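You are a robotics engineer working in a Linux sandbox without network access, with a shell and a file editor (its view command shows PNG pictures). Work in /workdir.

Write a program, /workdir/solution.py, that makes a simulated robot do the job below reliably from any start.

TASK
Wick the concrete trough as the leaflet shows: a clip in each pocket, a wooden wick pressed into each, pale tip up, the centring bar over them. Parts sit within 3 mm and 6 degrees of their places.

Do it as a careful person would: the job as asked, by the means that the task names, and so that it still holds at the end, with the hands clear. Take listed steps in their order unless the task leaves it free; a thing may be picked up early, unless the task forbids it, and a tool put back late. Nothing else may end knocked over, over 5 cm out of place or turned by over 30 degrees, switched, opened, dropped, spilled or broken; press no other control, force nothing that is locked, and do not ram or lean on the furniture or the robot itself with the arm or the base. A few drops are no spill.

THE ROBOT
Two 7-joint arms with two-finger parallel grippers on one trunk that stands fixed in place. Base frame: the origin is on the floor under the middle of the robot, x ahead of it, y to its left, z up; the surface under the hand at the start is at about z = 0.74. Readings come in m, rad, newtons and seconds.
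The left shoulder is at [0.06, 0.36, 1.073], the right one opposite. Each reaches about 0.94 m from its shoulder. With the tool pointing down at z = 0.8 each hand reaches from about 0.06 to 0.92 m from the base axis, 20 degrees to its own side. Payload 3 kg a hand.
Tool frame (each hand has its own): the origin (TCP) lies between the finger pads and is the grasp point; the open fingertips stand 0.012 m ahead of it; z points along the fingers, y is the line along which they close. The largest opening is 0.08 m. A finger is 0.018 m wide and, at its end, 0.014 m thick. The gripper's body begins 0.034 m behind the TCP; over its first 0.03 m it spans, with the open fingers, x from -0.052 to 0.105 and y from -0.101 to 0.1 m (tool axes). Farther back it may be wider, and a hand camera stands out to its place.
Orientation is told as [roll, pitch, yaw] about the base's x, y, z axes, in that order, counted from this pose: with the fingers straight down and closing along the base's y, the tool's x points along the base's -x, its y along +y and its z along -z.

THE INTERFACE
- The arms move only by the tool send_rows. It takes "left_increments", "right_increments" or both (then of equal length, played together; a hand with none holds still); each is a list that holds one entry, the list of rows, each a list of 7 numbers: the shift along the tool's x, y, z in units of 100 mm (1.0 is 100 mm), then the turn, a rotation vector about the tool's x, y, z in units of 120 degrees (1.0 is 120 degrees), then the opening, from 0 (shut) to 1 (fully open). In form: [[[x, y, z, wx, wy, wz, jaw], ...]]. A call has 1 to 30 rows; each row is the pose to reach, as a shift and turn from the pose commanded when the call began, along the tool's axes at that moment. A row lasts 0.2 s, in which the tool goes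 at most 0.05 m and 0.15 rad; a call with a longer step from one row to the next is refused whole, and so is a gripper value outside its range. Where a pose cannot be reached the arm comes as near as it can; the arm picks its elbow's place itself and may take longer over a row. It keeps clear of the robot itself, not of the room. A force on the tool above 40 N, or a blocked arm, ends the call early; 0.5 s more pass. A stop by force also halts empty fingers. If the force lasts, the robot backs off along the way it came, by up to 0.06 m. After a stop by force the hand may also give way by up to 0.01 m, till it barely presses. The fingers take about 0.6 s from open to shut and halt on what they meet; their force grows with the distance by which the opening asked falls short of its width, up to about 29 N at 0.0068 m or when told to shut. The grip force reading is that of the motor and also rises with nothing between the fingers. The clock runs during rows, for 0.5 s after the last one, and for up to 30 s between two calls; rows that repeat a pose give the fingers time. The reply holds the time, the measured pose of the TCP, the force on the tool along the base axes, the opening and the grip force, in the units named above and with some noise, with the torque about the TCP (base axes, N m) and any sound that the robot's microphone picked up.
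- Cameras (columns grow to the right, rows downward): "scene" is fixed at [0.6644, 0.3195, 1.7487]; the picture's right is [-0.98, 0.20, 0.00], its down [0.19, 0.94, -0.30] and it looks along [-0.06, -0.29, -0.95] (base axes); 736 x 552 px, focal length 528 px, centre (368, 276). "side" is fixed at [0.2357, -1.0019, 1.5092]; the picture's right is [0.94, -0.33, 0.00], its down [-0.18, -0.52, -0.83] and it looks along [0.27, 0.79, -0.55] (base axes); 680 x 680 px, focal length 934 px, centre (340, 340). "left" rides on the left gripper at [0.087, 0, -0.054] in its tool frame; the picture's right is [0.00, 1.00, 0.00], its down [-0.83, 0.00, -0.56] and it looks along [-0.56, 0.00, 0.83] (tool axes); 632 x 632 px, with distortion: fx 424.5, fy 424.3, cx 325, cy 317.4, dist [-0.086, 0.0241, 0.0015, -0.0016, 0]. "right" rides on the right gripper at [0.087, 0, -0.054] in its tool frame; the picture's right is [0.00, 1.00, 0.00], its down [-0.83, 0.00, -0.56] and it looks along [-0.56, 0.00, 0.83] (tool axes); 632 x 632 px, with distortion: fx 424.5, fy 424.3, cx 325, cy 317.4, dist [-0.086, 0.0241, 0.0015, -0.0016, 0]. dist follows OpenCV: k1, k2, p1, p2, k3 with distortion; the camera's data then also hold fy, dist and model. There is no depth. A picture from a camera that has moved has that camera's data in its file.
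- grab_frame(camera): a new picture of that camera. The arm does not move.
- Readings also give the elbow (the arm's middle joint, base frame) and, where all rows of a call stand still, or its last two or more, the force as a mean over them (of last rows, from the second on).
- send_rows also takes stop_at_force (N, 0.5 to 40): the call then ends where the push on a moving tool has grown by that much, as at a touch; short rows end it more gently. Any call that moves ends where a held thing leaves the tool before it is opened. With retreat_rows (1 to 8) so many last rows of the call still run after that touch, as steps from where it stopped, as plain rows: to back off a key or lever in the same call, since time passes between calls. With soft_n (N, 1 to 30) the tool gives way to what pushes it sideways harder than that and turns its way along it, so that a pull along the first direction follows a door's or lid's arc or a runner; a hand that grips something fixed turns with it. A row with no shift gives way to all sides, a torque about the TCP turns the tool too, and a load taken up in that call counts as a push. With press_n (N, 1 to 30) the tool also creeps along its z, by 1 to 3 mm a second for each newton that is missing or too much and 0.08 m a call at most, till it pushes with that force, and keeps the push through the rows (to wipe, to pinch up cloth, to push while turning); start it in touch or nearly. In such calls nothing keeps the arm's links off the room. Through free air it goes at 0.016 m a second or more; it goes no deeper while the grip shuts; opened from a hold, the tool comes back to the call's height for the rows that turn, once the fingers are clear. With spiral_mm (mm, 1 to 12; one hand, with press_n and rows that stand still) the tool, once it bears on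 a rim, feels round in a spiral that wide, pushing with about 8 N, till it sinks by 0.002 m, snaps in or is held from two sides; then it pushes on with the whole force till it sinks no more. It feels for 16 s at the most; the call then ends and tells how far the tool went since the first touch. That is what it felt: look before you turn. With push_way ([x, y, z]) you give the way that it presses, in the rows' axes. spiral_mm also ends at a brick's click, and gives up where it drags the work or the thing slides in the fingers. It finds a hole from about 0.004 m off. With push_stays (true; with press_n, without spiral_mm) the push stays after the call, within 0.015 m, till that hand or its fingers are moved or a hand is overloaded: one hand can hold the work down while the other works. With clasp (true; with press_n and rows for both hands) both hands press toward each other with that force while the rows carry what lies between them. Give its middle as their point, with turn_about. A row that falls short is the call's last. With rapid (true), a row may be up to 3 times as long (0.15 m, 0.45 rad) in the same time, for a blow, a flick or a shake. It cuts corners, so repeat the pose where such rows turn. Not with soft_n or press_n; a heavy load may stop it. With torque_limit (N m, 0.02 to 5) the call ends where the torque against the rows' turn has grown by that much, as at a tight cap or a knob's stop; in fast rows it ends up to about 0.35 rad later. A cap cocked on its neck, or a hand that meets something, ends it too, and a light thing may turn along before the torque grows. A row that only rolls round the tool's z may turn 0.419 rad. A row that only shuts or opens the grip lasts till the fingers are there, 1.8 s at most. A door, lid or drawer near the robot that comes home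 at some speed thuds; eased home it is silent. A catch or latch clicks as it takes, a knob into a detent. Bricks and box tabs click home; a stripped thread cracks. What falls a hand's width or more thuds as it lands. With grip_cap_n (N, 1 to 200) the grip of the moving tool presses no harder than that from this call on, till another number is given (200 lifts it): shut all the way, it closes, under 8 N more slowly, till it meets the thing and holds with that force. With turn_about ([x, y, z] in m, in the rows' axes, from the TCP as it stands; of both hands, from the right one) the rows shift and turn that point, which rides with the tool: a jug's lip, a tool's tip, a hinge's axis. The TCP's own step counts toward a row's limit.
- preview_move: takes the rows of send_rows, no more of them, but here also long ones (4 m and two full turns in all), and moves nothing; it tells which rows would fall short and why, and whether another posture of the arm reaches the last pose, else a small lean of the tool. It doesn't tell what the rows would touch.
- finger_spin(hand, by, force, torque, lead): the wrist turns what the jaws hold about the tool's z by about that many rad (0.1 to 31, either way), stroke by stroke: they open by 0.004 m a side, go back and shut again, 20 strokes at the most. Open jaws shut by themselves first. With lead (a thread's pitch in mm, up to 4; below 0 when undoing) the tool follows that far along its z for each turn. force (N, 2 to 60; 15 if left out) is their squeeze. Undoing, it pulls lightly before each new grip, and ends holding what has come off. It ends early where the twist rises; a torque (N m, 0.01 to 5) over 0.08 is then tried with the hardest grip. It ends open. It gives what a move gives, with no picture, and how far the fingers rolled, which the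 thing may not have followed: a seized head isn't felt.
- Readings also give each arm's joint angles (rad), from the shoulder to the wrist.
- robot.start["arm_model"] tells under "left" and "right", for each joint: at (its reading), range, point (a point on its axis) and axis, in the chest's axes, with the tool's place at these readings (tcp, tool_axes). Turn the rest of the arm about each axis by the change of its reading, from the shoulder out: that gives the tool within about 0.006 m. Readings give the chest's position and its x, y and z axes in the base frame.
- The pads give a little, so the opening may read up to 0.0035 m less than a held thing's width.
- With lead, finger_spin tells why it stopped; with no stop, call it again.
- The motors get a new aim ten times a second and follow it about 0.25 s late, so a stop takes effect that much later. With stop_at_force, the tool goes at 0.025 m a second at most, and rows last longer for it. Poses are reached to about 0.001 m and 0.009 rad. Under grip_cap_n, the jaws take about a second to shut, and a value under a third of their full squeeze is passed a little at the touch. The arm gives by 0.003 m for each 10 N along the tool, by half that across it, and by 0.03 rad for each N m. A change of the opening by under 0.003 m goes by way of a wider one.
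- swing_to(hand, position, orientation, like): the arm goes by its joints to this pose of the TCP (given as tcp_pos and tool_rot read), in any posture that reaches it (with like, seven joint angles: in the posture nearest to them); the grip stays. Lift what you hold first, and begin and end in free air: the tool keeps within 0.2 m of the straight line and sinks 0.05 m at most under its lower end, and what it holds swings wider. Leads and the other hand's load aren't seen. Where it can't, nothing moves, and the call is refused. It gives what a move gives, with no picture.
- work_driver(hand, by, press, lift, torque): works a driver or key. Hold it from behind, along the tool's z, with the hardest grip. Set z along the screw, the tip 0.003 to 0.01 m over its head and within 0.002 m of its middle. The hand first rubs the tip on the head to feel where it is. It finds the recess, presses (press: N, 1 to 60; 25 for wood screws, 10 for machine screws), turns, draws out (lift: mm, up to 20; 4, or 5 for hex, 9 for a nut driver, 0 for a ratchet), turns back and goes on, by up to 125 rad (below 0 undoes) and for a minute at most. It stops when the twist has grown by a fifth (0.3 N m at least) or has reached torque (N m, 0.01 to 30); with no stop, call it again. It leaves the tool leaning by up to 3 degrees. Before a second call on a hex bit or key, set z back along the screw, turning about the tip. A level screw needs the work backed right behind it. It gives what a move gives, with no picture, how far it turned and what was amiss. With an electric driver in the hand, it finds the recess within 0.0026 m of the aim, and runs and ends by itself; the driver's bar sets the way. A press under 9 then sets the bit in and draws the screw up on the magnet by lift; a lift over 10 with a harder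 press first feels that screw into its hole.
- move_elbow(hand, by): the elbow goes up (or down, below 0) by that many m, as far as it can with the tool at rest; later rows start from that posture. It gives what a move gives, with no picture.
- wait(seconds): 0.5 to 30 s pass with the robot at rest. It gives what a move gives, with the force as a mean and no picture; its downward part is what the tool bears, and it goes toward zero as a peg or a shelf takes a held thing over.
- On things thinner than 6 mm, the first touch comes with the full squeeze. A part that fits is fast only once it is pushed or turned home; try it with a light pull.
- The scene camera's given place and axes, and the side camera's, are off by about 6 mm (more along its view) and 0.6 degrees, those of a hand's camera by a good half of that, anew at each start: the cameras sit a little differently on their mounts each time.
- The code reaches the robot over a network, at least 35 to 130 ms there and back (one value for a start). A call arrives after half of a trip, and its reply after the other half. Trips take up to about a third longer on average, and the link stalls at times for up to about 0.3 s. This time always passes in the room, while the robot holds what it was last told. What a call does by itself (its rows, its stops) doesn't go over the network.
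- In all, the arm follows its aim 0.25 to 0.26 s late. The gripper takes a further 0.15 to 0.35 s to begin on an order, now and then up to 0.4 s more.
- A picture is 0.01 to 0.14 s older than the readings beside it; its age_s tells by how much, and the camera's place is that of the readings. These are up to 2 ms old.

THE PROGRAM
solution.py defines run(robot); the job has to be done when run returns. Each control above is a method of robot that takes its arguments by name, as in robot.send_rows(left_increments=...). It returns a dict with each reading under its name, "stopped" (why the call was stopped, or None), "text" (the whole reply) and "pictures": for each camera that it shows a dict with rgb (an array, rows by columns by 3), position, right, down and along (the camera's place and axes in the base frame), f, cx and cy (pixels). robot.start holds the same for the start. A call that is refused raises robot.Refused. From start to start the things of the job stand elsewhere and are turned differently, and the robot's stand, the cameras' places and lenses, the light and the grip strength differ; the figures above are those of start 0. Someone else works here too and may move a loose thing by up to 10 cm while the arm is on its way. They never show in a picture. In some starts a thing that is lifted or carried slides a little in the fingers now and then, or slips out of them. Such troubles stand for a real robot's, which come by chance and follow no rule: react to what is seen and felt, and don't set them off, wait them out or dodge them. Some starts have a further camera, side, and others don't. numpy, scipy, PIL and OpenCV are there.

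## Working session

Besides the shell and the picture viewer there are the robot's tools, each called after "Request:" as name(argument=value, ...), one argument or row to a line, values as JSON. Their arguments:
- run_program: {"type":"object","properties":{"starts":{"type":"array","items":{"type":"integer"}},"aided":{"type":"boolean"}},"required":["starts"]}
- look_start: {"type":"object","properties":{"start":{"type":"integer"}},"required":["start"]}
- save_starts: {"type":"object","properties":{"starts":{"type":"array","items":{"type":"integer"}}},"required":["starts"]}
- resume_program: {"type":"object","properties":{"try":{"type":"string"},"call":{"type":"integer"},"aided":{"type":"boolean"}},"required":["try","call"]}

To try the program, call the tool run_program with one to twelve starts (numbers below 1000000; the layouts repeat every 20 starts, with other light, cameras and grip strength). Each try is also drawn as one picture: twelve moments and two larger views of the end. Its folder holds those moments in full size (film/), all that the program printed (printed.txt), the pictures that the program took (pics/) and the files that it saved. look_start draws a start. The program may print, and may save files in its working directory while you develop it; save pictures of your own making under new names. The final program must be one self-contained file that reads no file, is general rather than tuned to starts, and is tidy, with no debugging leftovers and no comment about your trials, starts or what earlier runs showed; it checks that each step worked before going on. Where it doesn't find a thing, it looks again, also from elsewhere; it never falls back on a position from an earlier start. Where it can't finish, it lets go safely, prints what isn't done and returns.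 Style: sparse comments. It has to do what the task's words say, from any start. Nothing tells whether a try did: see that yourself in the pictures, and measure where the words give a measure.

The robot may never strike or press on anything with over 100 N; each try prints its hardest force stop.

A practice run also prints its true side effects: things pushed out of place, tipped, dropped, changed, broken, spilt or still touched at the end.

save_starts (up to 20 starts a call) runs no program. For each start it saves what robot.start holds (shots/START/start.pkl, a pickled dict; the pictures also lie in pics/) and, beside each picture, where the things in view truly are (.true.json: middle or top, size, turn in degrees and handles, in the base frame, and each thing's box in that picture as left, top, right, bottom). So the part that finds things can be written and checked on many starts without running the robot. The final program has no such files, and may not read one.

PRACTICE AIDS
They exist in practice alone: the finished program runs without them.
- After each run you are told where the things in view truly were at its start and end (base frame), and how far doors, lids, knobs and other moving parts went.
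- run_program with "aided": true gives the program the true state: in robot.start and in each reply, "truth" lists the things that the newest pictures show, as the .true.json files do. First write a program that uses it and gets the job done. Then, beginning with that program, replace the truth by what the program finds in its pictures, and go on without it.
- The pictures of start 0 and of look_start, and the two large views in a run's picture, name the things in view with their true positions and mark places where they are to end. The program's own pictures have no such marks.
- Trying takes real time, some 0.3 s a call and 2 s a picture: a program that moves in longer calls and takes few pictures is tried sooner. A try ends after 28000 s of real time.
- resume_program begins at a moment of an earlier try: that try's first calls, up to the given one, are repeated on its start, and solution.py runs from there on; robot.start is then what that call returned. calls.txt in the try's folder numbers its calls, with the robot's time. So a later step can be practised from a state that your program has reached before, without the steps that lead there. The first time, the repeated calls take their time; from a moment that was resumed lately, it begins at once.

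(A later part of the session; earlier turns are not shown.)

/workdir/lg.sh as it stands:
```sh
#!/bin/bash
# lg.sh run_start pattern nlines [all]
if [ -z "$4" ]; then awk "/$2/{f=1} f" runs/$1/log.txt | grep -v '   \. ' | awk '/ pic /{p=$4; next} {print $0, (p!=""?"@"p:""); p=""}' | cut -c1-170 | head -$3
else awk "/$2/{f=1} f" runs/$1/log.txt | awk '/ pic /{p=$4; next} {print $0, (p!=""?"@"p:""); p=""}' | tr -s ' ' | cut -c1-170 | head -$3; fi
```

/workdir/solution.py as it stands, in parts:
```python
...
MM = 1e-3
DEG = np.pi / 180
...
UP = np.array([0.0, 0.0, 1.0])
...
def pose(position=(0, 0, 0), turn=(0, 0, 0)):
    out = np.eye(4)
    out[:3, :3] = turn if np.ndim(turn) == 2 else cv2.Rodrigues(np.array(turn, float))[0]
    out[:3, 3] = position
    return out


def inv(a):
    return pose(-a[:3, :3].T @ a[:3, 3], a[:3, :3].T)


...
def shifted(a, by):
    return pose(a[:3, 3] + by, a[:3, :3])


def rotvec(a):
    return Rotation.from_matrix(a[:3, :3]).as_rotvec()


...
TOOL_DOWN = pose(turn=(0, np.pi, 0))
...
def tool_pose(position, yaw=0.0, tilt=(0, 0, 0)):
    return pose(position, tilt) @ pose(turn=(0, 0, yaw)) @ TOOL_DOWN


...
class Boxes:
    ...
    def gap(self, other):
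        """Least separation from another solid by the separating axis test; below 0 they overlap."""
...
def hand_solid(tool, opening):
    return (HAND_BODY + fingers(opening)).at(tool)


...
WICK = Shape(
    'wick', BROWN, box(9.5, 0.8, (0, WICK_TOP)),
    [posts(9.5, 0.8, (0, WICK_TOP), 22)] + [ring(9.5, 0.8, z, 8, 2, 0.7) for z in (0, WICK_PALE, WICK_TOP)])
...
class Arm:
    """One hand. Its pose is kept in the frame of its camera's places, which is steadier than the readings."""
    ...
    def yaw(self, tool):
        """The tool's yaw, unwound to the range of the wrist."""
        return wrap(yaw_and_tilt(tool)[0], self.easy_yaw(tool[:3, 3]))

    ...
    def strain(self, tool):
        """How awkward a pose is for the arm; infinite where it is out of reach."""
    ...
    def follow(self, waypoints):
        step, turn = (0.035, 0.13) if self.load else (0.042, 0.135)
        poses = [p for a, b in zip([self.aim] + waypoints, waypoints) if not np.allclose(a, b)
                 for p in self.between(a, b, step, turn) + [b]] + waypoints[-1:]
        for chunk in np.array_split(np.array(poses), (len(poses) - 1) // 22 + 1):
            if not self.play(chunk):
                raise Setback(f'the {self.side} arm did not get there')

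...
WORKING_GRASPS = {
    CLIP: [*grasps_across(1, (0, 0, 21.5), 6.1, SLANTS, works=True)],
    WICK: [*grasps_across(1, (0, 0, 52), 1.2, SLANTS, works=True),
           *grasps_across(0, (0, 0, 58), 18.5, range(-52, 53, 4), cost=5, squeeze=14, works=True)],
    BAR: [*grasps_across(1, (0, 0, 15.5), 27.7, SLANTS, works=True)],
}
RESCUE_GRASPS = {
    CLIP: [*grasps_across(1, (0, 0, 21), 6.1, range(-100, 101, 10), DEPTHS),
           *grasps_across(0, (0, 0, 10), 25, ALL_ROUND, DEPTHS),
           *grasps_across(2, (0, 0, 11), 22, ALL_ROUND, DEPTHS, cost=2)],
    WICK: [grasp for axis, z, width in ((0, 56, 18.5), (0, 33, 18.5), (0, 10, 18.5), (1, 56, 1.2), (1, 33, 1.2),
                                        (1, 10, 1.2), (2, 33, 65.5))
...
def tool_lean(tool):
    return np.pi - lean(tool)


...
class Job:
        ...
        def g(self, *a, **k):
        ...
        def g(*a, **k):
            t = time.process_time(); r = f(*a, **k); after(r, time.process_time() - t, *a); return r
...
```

View /workdir/pics/m.png

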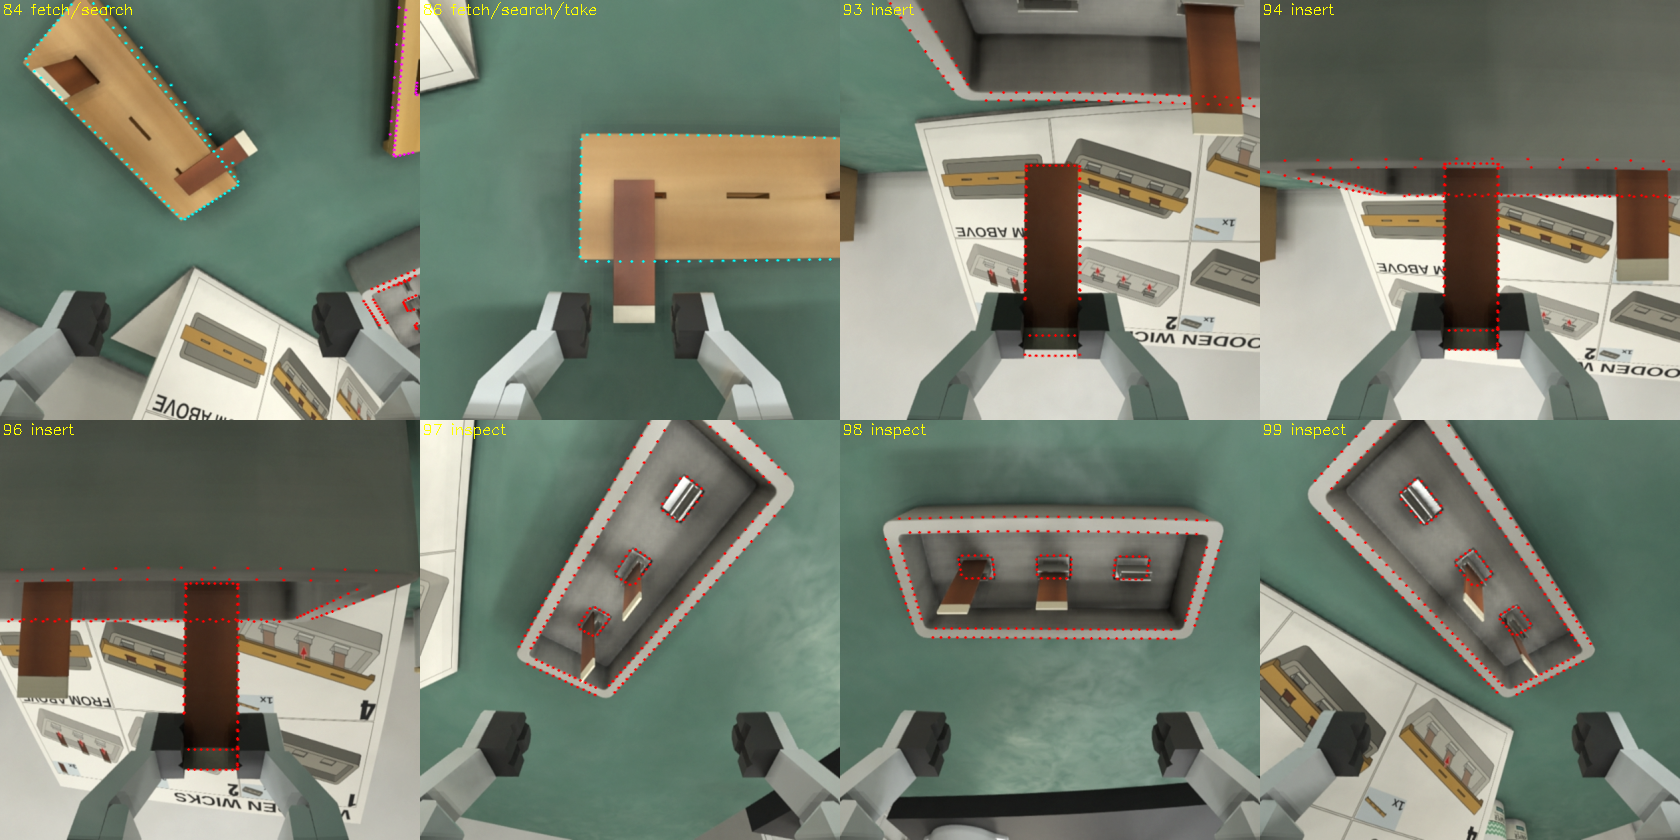

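```bash
cd /workdir && ./lg.sh 015_start0 'FORCED DROP clip' 150 | grep -E 'FORCED|found|plan|!|drag' | grep -v 'plan 0s None' | head -30; ./lg.sh 015_start0 'FORCED DROP wick' 60 | grep -E 'FORCED|found|plan|!|drag' | grep -v 'plan .s None' | head -12; for d in runs/01[45]*; do echo $d $(awk '/> insert/{w=0} /load wick/{w=1} w&&/stop=3/{match($0,/ e[-0-9.,]+/); split(substr($0,RSTART+2,RLENGTH-2),a,","); getline; match($0,/ e[-0-9.,]+/); split(substr($0,RSTART+2,RLENGTH-2),b,","); printf "%.1f>%.1f%s  ", a[3]-4, b[3]-6, ($0~/STOP/?"":"(ns)"); w=0}' $d/log.txt); done
```

```text
 139.8 FORCED DROP clip 1.00 
 161.1   found clip [654.6   26.19 759.6 ] tilt 112 like 0.61 sup 0.76 6s [  0.4   -1.19   0.4  109.  ] @36
 161.1   plan 1s None 
 161.1 > drag clip  
 192.2   found clip [652.92  27.57 760.  ] tilt 112 like 0.61 sup 0.77 8s [  0.08  -1.57   0.   109.  ] @39
 192.2   plan 1s None 
 192.2 > drag clip  
 225.2   found clip [652.65  25.66 759.46] tilt 112 like 0.63 sup 0.75 6s [  0.35  -0.66   0.54 109.  ] @42
 225.2   plan 1s None 
 225.2 > drag clip  
 255.5   found clip [654.13  27.47 759.48] tilt 111 like 0.63 sup 0.78 5s [  0.87  -1.47   0.52 109.  ] @45
 255.5   plan 1s None 
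 255.5 > drag clip  
 285.4   found clip [653.48  29.53 759.77] tilt 112 like 0.67 sup 0.78 5s [  0.52  -1.53   0.23 109.  ] @48
 285.4   plan 1s None 
 285.4 > drag clip  
 315.5   found clip [650.74  30.27 759.67] tilt 112 like 0.68 sup 0.77 5s [  0.26  -1.27   0.33 109.  ] @51
 315.5   plan 1s None 
 315.5 > drag clip  
 344.6   found clip [649.78  30.86 759.81] tilt 112 like 0.69 sup 0.79 4s [  0.22  -0.86   0.19 109.  ] @54
 344.6   plan 1s None 
 344.6 > drag clip  
 373.4   found clip [648.55  31.95 760.15] tilt 112 like 0.69 sup 0.79 5s [  0.45  -0.95  -0.15 109.  ] @57
 373.4   plan 1s None 
 373.4 > drag clip  
 403.7   found clip [646.74  34.15 759.79] tilt 111 like 0.59 sup 0.70 4s [  0.26  -1.15   0.21 109.  ] @60
 403.7   plan 1s left w25/38 [0.   7.88 8.61] lean 11>0 tilt 100 [527.66 112.34 752.58]  
 421.5   plan 0s left w25/38 [ 0.   -8.6   8.71] lean 11>0 tilt 100 [520.   109.17 752.58]  
 448.1   found clip [519.43 123.85 745.48] tilt 106 like 0.58 sup 0.76 5s [  0.57  -0.85   1.52 109.  ] @66
 448.1   plan 1s None 
1673.4 FORCED DROP wick 0.66 
1695.4   found wick [ 699.22 -105.26  740.08] tilt 90 like 0.83 sup 0.82 6s [ 0.78 -0.74  0.92 90.  ] @236
1695.4   plan 2s right w18/31 [ 0. 15. 56.] lean 2>0 tilt 90 [ 682.87 -227.12  769.61]  
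1721.3   plan 0s right w18/31 [  0.   -12.17  56.52] lean 0>0 tilt 90 [ 693.08 -321.76  769.54]  
1749.3   found wick None @242
1767.2   found wick [ 750.32 -321.96  756.76] tilt 118 like 0.75 sup 0.84 5s [  0.68  -1.04   0.24 118.  ] @245
1787.5   found wick [ 750.55 -321.88  756.79] tilt 118 like 0.76 sup 0.77 4s [  0.45  -1.12   0.21 118.  ] @248
1787.5   plan 2s right w18/31 [ 0. 15. 10.] lean 29>0 tilt 90 [ 682.87 -227.12  769.61]  
1815.3 !  Setback('the wick was not gripped') @250
1830.8   found wick [ 751.08 -318.95  755.48] tilt 116 like 0.76 sup 0.81 5s [  0.92  -1.05   1.52 117.  ] @253
1830.8   plan 2s right w18/31 [ 0.    6.93 52.  ] lean 6>30 tilt 90 [ 714.84 -225.7   769.61]  
1855.1   plan 0s right w18/31 [ 0.   -7.64 50.29] lean 4>0 tilt 120 [480.   -51.42 776.69]  
runs/014_start14 1.1>-6.0(ns) 1.7>-6.0(ns) 1.2>-6.0(ns)
runs/014_start9 0.8>-6.0(ns) 1.2>-6.0(ns) 0.9>-6.0(ns)
runs/015_start0 0.4>0.4
runs/015_start3
runs/015_start6
runs/015_start8 1.4>1.4 0.4>-1.5(ns) 1.2>1.2
```

```bash
cd /workdir && for d in runs/01[1345]*; do echo $d $(grep -v '>\| pic ' $d/log.txt | awk '/load wick/{w=1} w&&/stop[a-z_]*=3/{match($0,/ e[-0-9.,]+/); split(substr($0,RSTART+2,RLENGTH-2),a,","); s=($0~/STOP/?"":"n"); f=""; if (match($0,/, [-0-9.]+\]/)) f=substr($0,RSTART+2,RLENGTH-3); getline; match($0,/ e[-0-9.,]+/); split(substr($0,RSTART+2,RLENGTH-2),b,","); printf "%.1f%s(%s)>%.1f%s  ", a[3]-4,s,f, b[3]-6, ($0~/STOP/?"":"n"); w=0}'); done;  ./lg.sh 015_start0 ' 448.1 ' 900 | awk '/FORCED/{exit} 1' | grep -E 'FORCED|found|plan|!|drag' | grep -v 'plan .s None' | cut -c1-100 | awk 'NR<8 || NR>58'| head -40; ./lg.sh 015_start0 '161.1 > drag' 9 all
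```

```text
runs/011_start12
runs/011_start14
runs/011_start15
runs/011_start17 0.8()>0.8 1.2()>1.1 1.1()>1.1
runs/011_start8
runs/011_start9
runs/013_start12
runs/013_start15
runs/013_start2
runs/013_start4
runs/014_start14 1.1()>0.9 1.7()>1.1 1.2(-0.5)>1.1
runs/014_start9 0.8()>0.8 1.2(-1.2)>1.0 0.9()>1.1
runs/015_start0 0.4()>0.4
runs/015_start3
runs/015_start6
runs/015_start8 1.4()>1.4 0.4()>-1.5n 1.2()>1.2
 448.1   found clip [519.43 123.85 745.48] tilt 106 like 0.58 sup 0.76 5s [  0.57  -0.85   1.52 109.
 448.1 > drag clip  
 480.1   found clip [518.01 125.41 746.23] tilt 111 like 0.59 sup 0.73 5s [  0.99  -1.41   0.77 109.
 480.1 > drag clip  
 513.5   found clip [507.25 137.48 746.13] tilt 109 like 0.55 sup 0.74 5s [  0.75  -1.48   0.87 109.
 513.5   plan 1s left w25/38 [0.   7.88 8.61] lean 9>0 tilt 100 [400.   109.17 752.58]  
 533.6   plan 0s left w25/38 [ 0.   -8.75  8.99] lean 9>0 tilt 100 [520.   109.17 752.58]  
1347.0   found clip [517.73 120.87 745.97] tilt 109 like 0.60 sup 0.70 5s [  0.27  -0.87   1.03 109.
1347.0   plan 1s left w25/38 [0.   7.52 7.26] lean 1>0 tilt 110 [527.31 232.69 753.91]  
1369.5   plan 0s left w25/38 [ 0.   -6.48  6.99] lean 1>0 tilt 110 [530.34 120.   753.91]  
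1393.6   found clip [518.66 120.6  745.87] tilt 110 like 0.63 sup 0.79 7s [  0.34  -0.6    1.13 109.
1393.6   plan 1s left w25/38 [0.   7.52 7.26] lean 1>0 tilt 110 [527.31 232.69 753.91]  
1417.4   plan 0s left w25/38 [ 0.   -7.75  7.1 ] lean 1>0 tilt 110 [530.34 120.   753.91]  
1441.7   found clip [518.23 120.28 746.33] tilt 109 like 0.59 sup 0.64 6s [  0.77  -1.28   0.67 109.
1441.7   plan 1s left w25/38 [0.   7.52 7.26] lean 1>0 tilt 110 [527.31 232.69 753.91]  
1464.5   plan 0s left w25/38 [ 0.   -7.6   7.75] lean 1>0 tilt 110 [530.34 120.   753.91]  
1493.8   found clip [546.41 122.06 751.14] tilt 1 like 0.72 sup 0.69 6s [ 0.59 -1.06 -0.14  0.  ] @2
1493.8   plan 0s left w6/19 [ 0.   0.  21.5] lean 1>0 tilt 0 [651.02  45.86 746.55] works 
1513.4   plan 0s left w6/19 [-0.14 -0.   21.39] lean 1>0 tilt 0 [651.02  45.86 746.55] works @204
1554.2   found clip [687.02 400.39 750.38] tilt 0 like 0.69 sup 0.77 1s [-0.02 -0.39  0.62  0.  ] @2
1554.2   plan 0s left w6/19 [ 0.   0.  21.5] lean 0>0 tilt 0 [657.24 107.54 746.33] works 
1568.0   plan 0s left w6/19 [-0.25  0.   20.48] lean 0>0 tilt 0 [657.24 107.54 746.33] works @214
1607.9   plan 0s right w1/14 [ 0.  0. 52.] lean 0>0 tilt 0 [649.64  46.02 751.49] works 
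1621.4   plan 0s right w1/14 [-0.52 -0.   52.82] lean 0>0 tilt 0 [649.64  46.02 751.49] works 
1656.9   plan 0s right w1/14 [ 0.  0. 52.] lean 0>0 tilt 0 [641.89 -16.39 751.5 ] works 
1670.3   plan 0s right w1/14 [-0.61 -0.   52.24] lean 0>0 tilt 0 [641.89 -16.39 751.5 ] works 
 161.1 > drag clip 
 170.7 #95 . l 10 [654.9 26.4 844.5] w0.1 e-0.2,0.9,1.0 
 173.6 #96 . l 12 [655.8 25.3 791.6] w0.1 e0.7,-0.2,-0.3 stop=3 
 176.1 #97 . l 22 [655.5 25.3 783.8] w0.1 e0.4,-0.2,16.9 stop=3 STOP the force on the tool ch 
 176.8 #98 . l 1 [655.5 25.2 783.8] w0.1 e0.0,-0.1,1.0 [-0.8, 0.3, 2.0] 
 179.4 #99 . l 10 [647.2 42.3 782.8] w0.1 e-0.3,1.0,0.0 stop=10 
 181.3 #100 . l 7 [648. 40.8 808.8] w0.1 e0.5,-0.5,1.0 stop=10 
 181.3 > fetch clip 
 181.3 > search clip 
```

```bash
cd /workdir && cat > exp2.py <<'EOF'

def run(robot):
    np.set_printoptions(precision=2, suppress=True, linewidth=200)
    six = lambda p: np.r_[p[:3, 3] / MM, rotvec(p) / DEG]
    R, L = Arm(robot, 'right'), Arm(robot, 'left')
    def st(tag, a, want): print(tag, six(inv(want) @ a.tool), np.array(a.reply[a.side + '_joint angles']), a.reply['stopped'], [l[:150] for l in a.reply['text'].split('\n') if 'short' in l or 'reach' in l])
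    for a in (R, L): a.follow([a.rest]); st('rest', a, a.rest)
    q = R.reply['right_joint angles']
    near = tool_pose((0.7, -0.62, 1.2)); far = tool_pose((0.95, -0.62, 1.2))
    R.follow([near]); st('near', R, near)
    try: R.follow([far])
    except Setback: pass
    st('far', R, far)
    try: R.follow([near])
    except Setback: pass
    st('back', R, near)
    rpy = Rotation.from_matrix((R.rest @ inv(TOOL_DOWN))[:3, :3]).as_euler('xyz')
    R.reply = robot.swing_to(hand='right', position=R.rest[:3, 3].tolist(), orientation=rpy.tolist(), like=list(q)); st('swing', R, R.rest); R.aim = R.rest
    wick = pose((0.5, 0, 0.87), (-45 * DEG, 0, 0))
    gs = [g for g in RESCUE_GRASPS[WICK] if g.skims and abs(g.hold[2, 3] - 0.01) < 1e-4 and tool_lean(wick @ g.hold) < 1 and g.hold[2, 0] < -0.9]
    a = wick @ gs[0].hold; R.opening = 0.0185
    print(R.strain(a), R.yaw(a)); R.follow([shifted(a, 0.1 * UP), a]); st('A', R, a)
    b = min((wick @ g.hold for g in WORKING_GRASPS[WICK] if g.width < 0.01 and g.hold[2, 2] < -0.999), key=L.strain)
    print(L.strain(b), L.yaw(b), hand_solid(a, 0.027).gap(hand_solid(b, 0.014)))
    L.opening = 0.014
    for t in (pose((0, 0, -0.15)), pose((0, 0, -0.05), (0, 0, -0.7)), pose((0, 0, -0.05), (0, 0, 0.7)), pose((0, 0, -0.03)), pose(), pose((0, 0, 0.01))):
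        try: L.follow([b @ t])
        except Setback: pass
        st('B', L, b @ t)
    L.follow([b @ pose((0, 0, -0.15)), L.rest])
EOF
cat src/*.py exp2.py > solution.py
```

```text
(no output)
```

Request:
run_program(
  starts=[3],
  aided=true,
)

```text
start 3: the program ran to its end; ended at 38 s after 14 calls; force stops 0; side effects: none; picture: runs/016_start3/film.png
truly, at the start (base frame, m): concrete trough middle [0.525, 0.029, 0.763], turned -173.0 degrees; wick clip middle [0.692, 0.199, 0.751], turned -60.0 degrees; wick clip middle [0.572, 0.13, 0.751], turned -30.0 degrees; wick clip middle [0.687, 0.09, 0.751], turned 93.0 degrees; centring bar middle [0.49, -0.219, 0.748], turned 105.0 degrees; wooden wick middle [0.677, -0.193, 0.781], turned -92.0 degrees; wooden wick middle [0.676, -0.243, 0.781], turned -92.0 degrees; wooden wick middle [0.674, -0.293, 0.781], turned -92.0 degrees; leaflet middle [0.859, -0.057, 0.873], turned -89.0 degrees; wick block middle [0.677, -0.243, 0.753], turned -92.0 degrees
truly, at the end (base frame, m): concrete trough middle [0.525, 0.029, 0.763], turned -173.0 degrees; wick clip middle [0.692, 0.199, 0.751], turned -60.0 degrees; wick clip middle [0.572, 0.13, 0.751], turned -30.0 degrees; wick clip middle [0.687, 0.09, 0.751], turned 93.0 degrees; centring bar middle [0.49, -0.219, 0.748], turned 105.0 degrees; wooden wick middle [0.677, -0.193, 0.781], turned -92.0 degrees; wooden wick middle [0.676, -0.243, 0.781], turned -92.0 degrees; wooden wick middle [0.674, -0.293, 0.781], turned -92.0 degrees; wick block middle [0.677, -0.243, 0.753], turned -92.0 degrees; leaflet middle [0.859, -0.057, 0.873], turned -89.0 degrees
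rest [ 0.35 -0.96 -0.48 -0.06  0.06  0.23] [-0.03 -0.46 -0.56  2.39 -0.26  1.16 -1.13] None []
rest [ 1.12  0.15 -0.06 -0.07  0.08  0.13] [-0.08 -0.45 -0.52  2.4  -0.24  1.16 -1.16] None []
near [-2.35 -1.16  1.62  0.17  0.12 -0.11] [-0.07  0.54 -0.5   1.03  0.24  1.62 -0.5 ] None []
far [211.65  -2.26   2.52   0.05  -0.17  -0.11] [-0.26  0.87 -0.4   0.44  0.31  1.86 -0.43] None ['right hand out of reach, approached as far as the arm can: row 1 (row 1: the arm is stretched; short by 0.006 m and 0.0 rad)']
back [216.45  -1.26   2.12  -0.06  -0.06  -0.11] [-0.09 -0.23 -0.41  1.97 -0.09  1.38 -0.48] None []
swing [-0.67  0.41 -0.38  0.05 -0.11 -0.28] [-0.04 -0.46 -0.55  2.39 -0.26  1.16 -1.15] None []
8.778078094221241e-06 1.5707963267948966
A [-0.7  -0.95  0.69  0.19 -0.09 -0.09] [ 0.9   0.31 -0.32  2.27  1.54  0.71 -2.28] None []
0.2984176735944421 0.0 0.020000000678802525
B [ 0.36 -2.   -1.01 -0.04 -0.12 -0.06] [ 0.44 -0.13 -0.16  2.47  1.05  0.87 -0.46] None []
B [-0.84  0.01 -0.74  0.03 -0.16 -0.14] [ 0.52  0.09 -0.07  2.4   1.29  0.73  0.09] None []
B [ 0.31  0.73  0.04 -0.04 -0.05 -0.18] [ 0.48  0.09 -0.04  2.4   1.3   0.72 -1.31] None []
B [-0.64  0.34 -0.16  0.25  0.   -0.02] [ 0.5   0.14 -0.02  2.38  1.35  0.7  -0.64] None []
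B [ 0.46  0.13 -0.82  0.25 -0.04  0.02] [ 0.52  0.21  0.01  2.34  1.41  0.67 -0.68] None []
B [ 0.56  0.05 -0.42  0.25 -0.04  0.02] [ 0.59  0.23 -0.04  2.33  1.44  0.67 -0.7 ] None []
```

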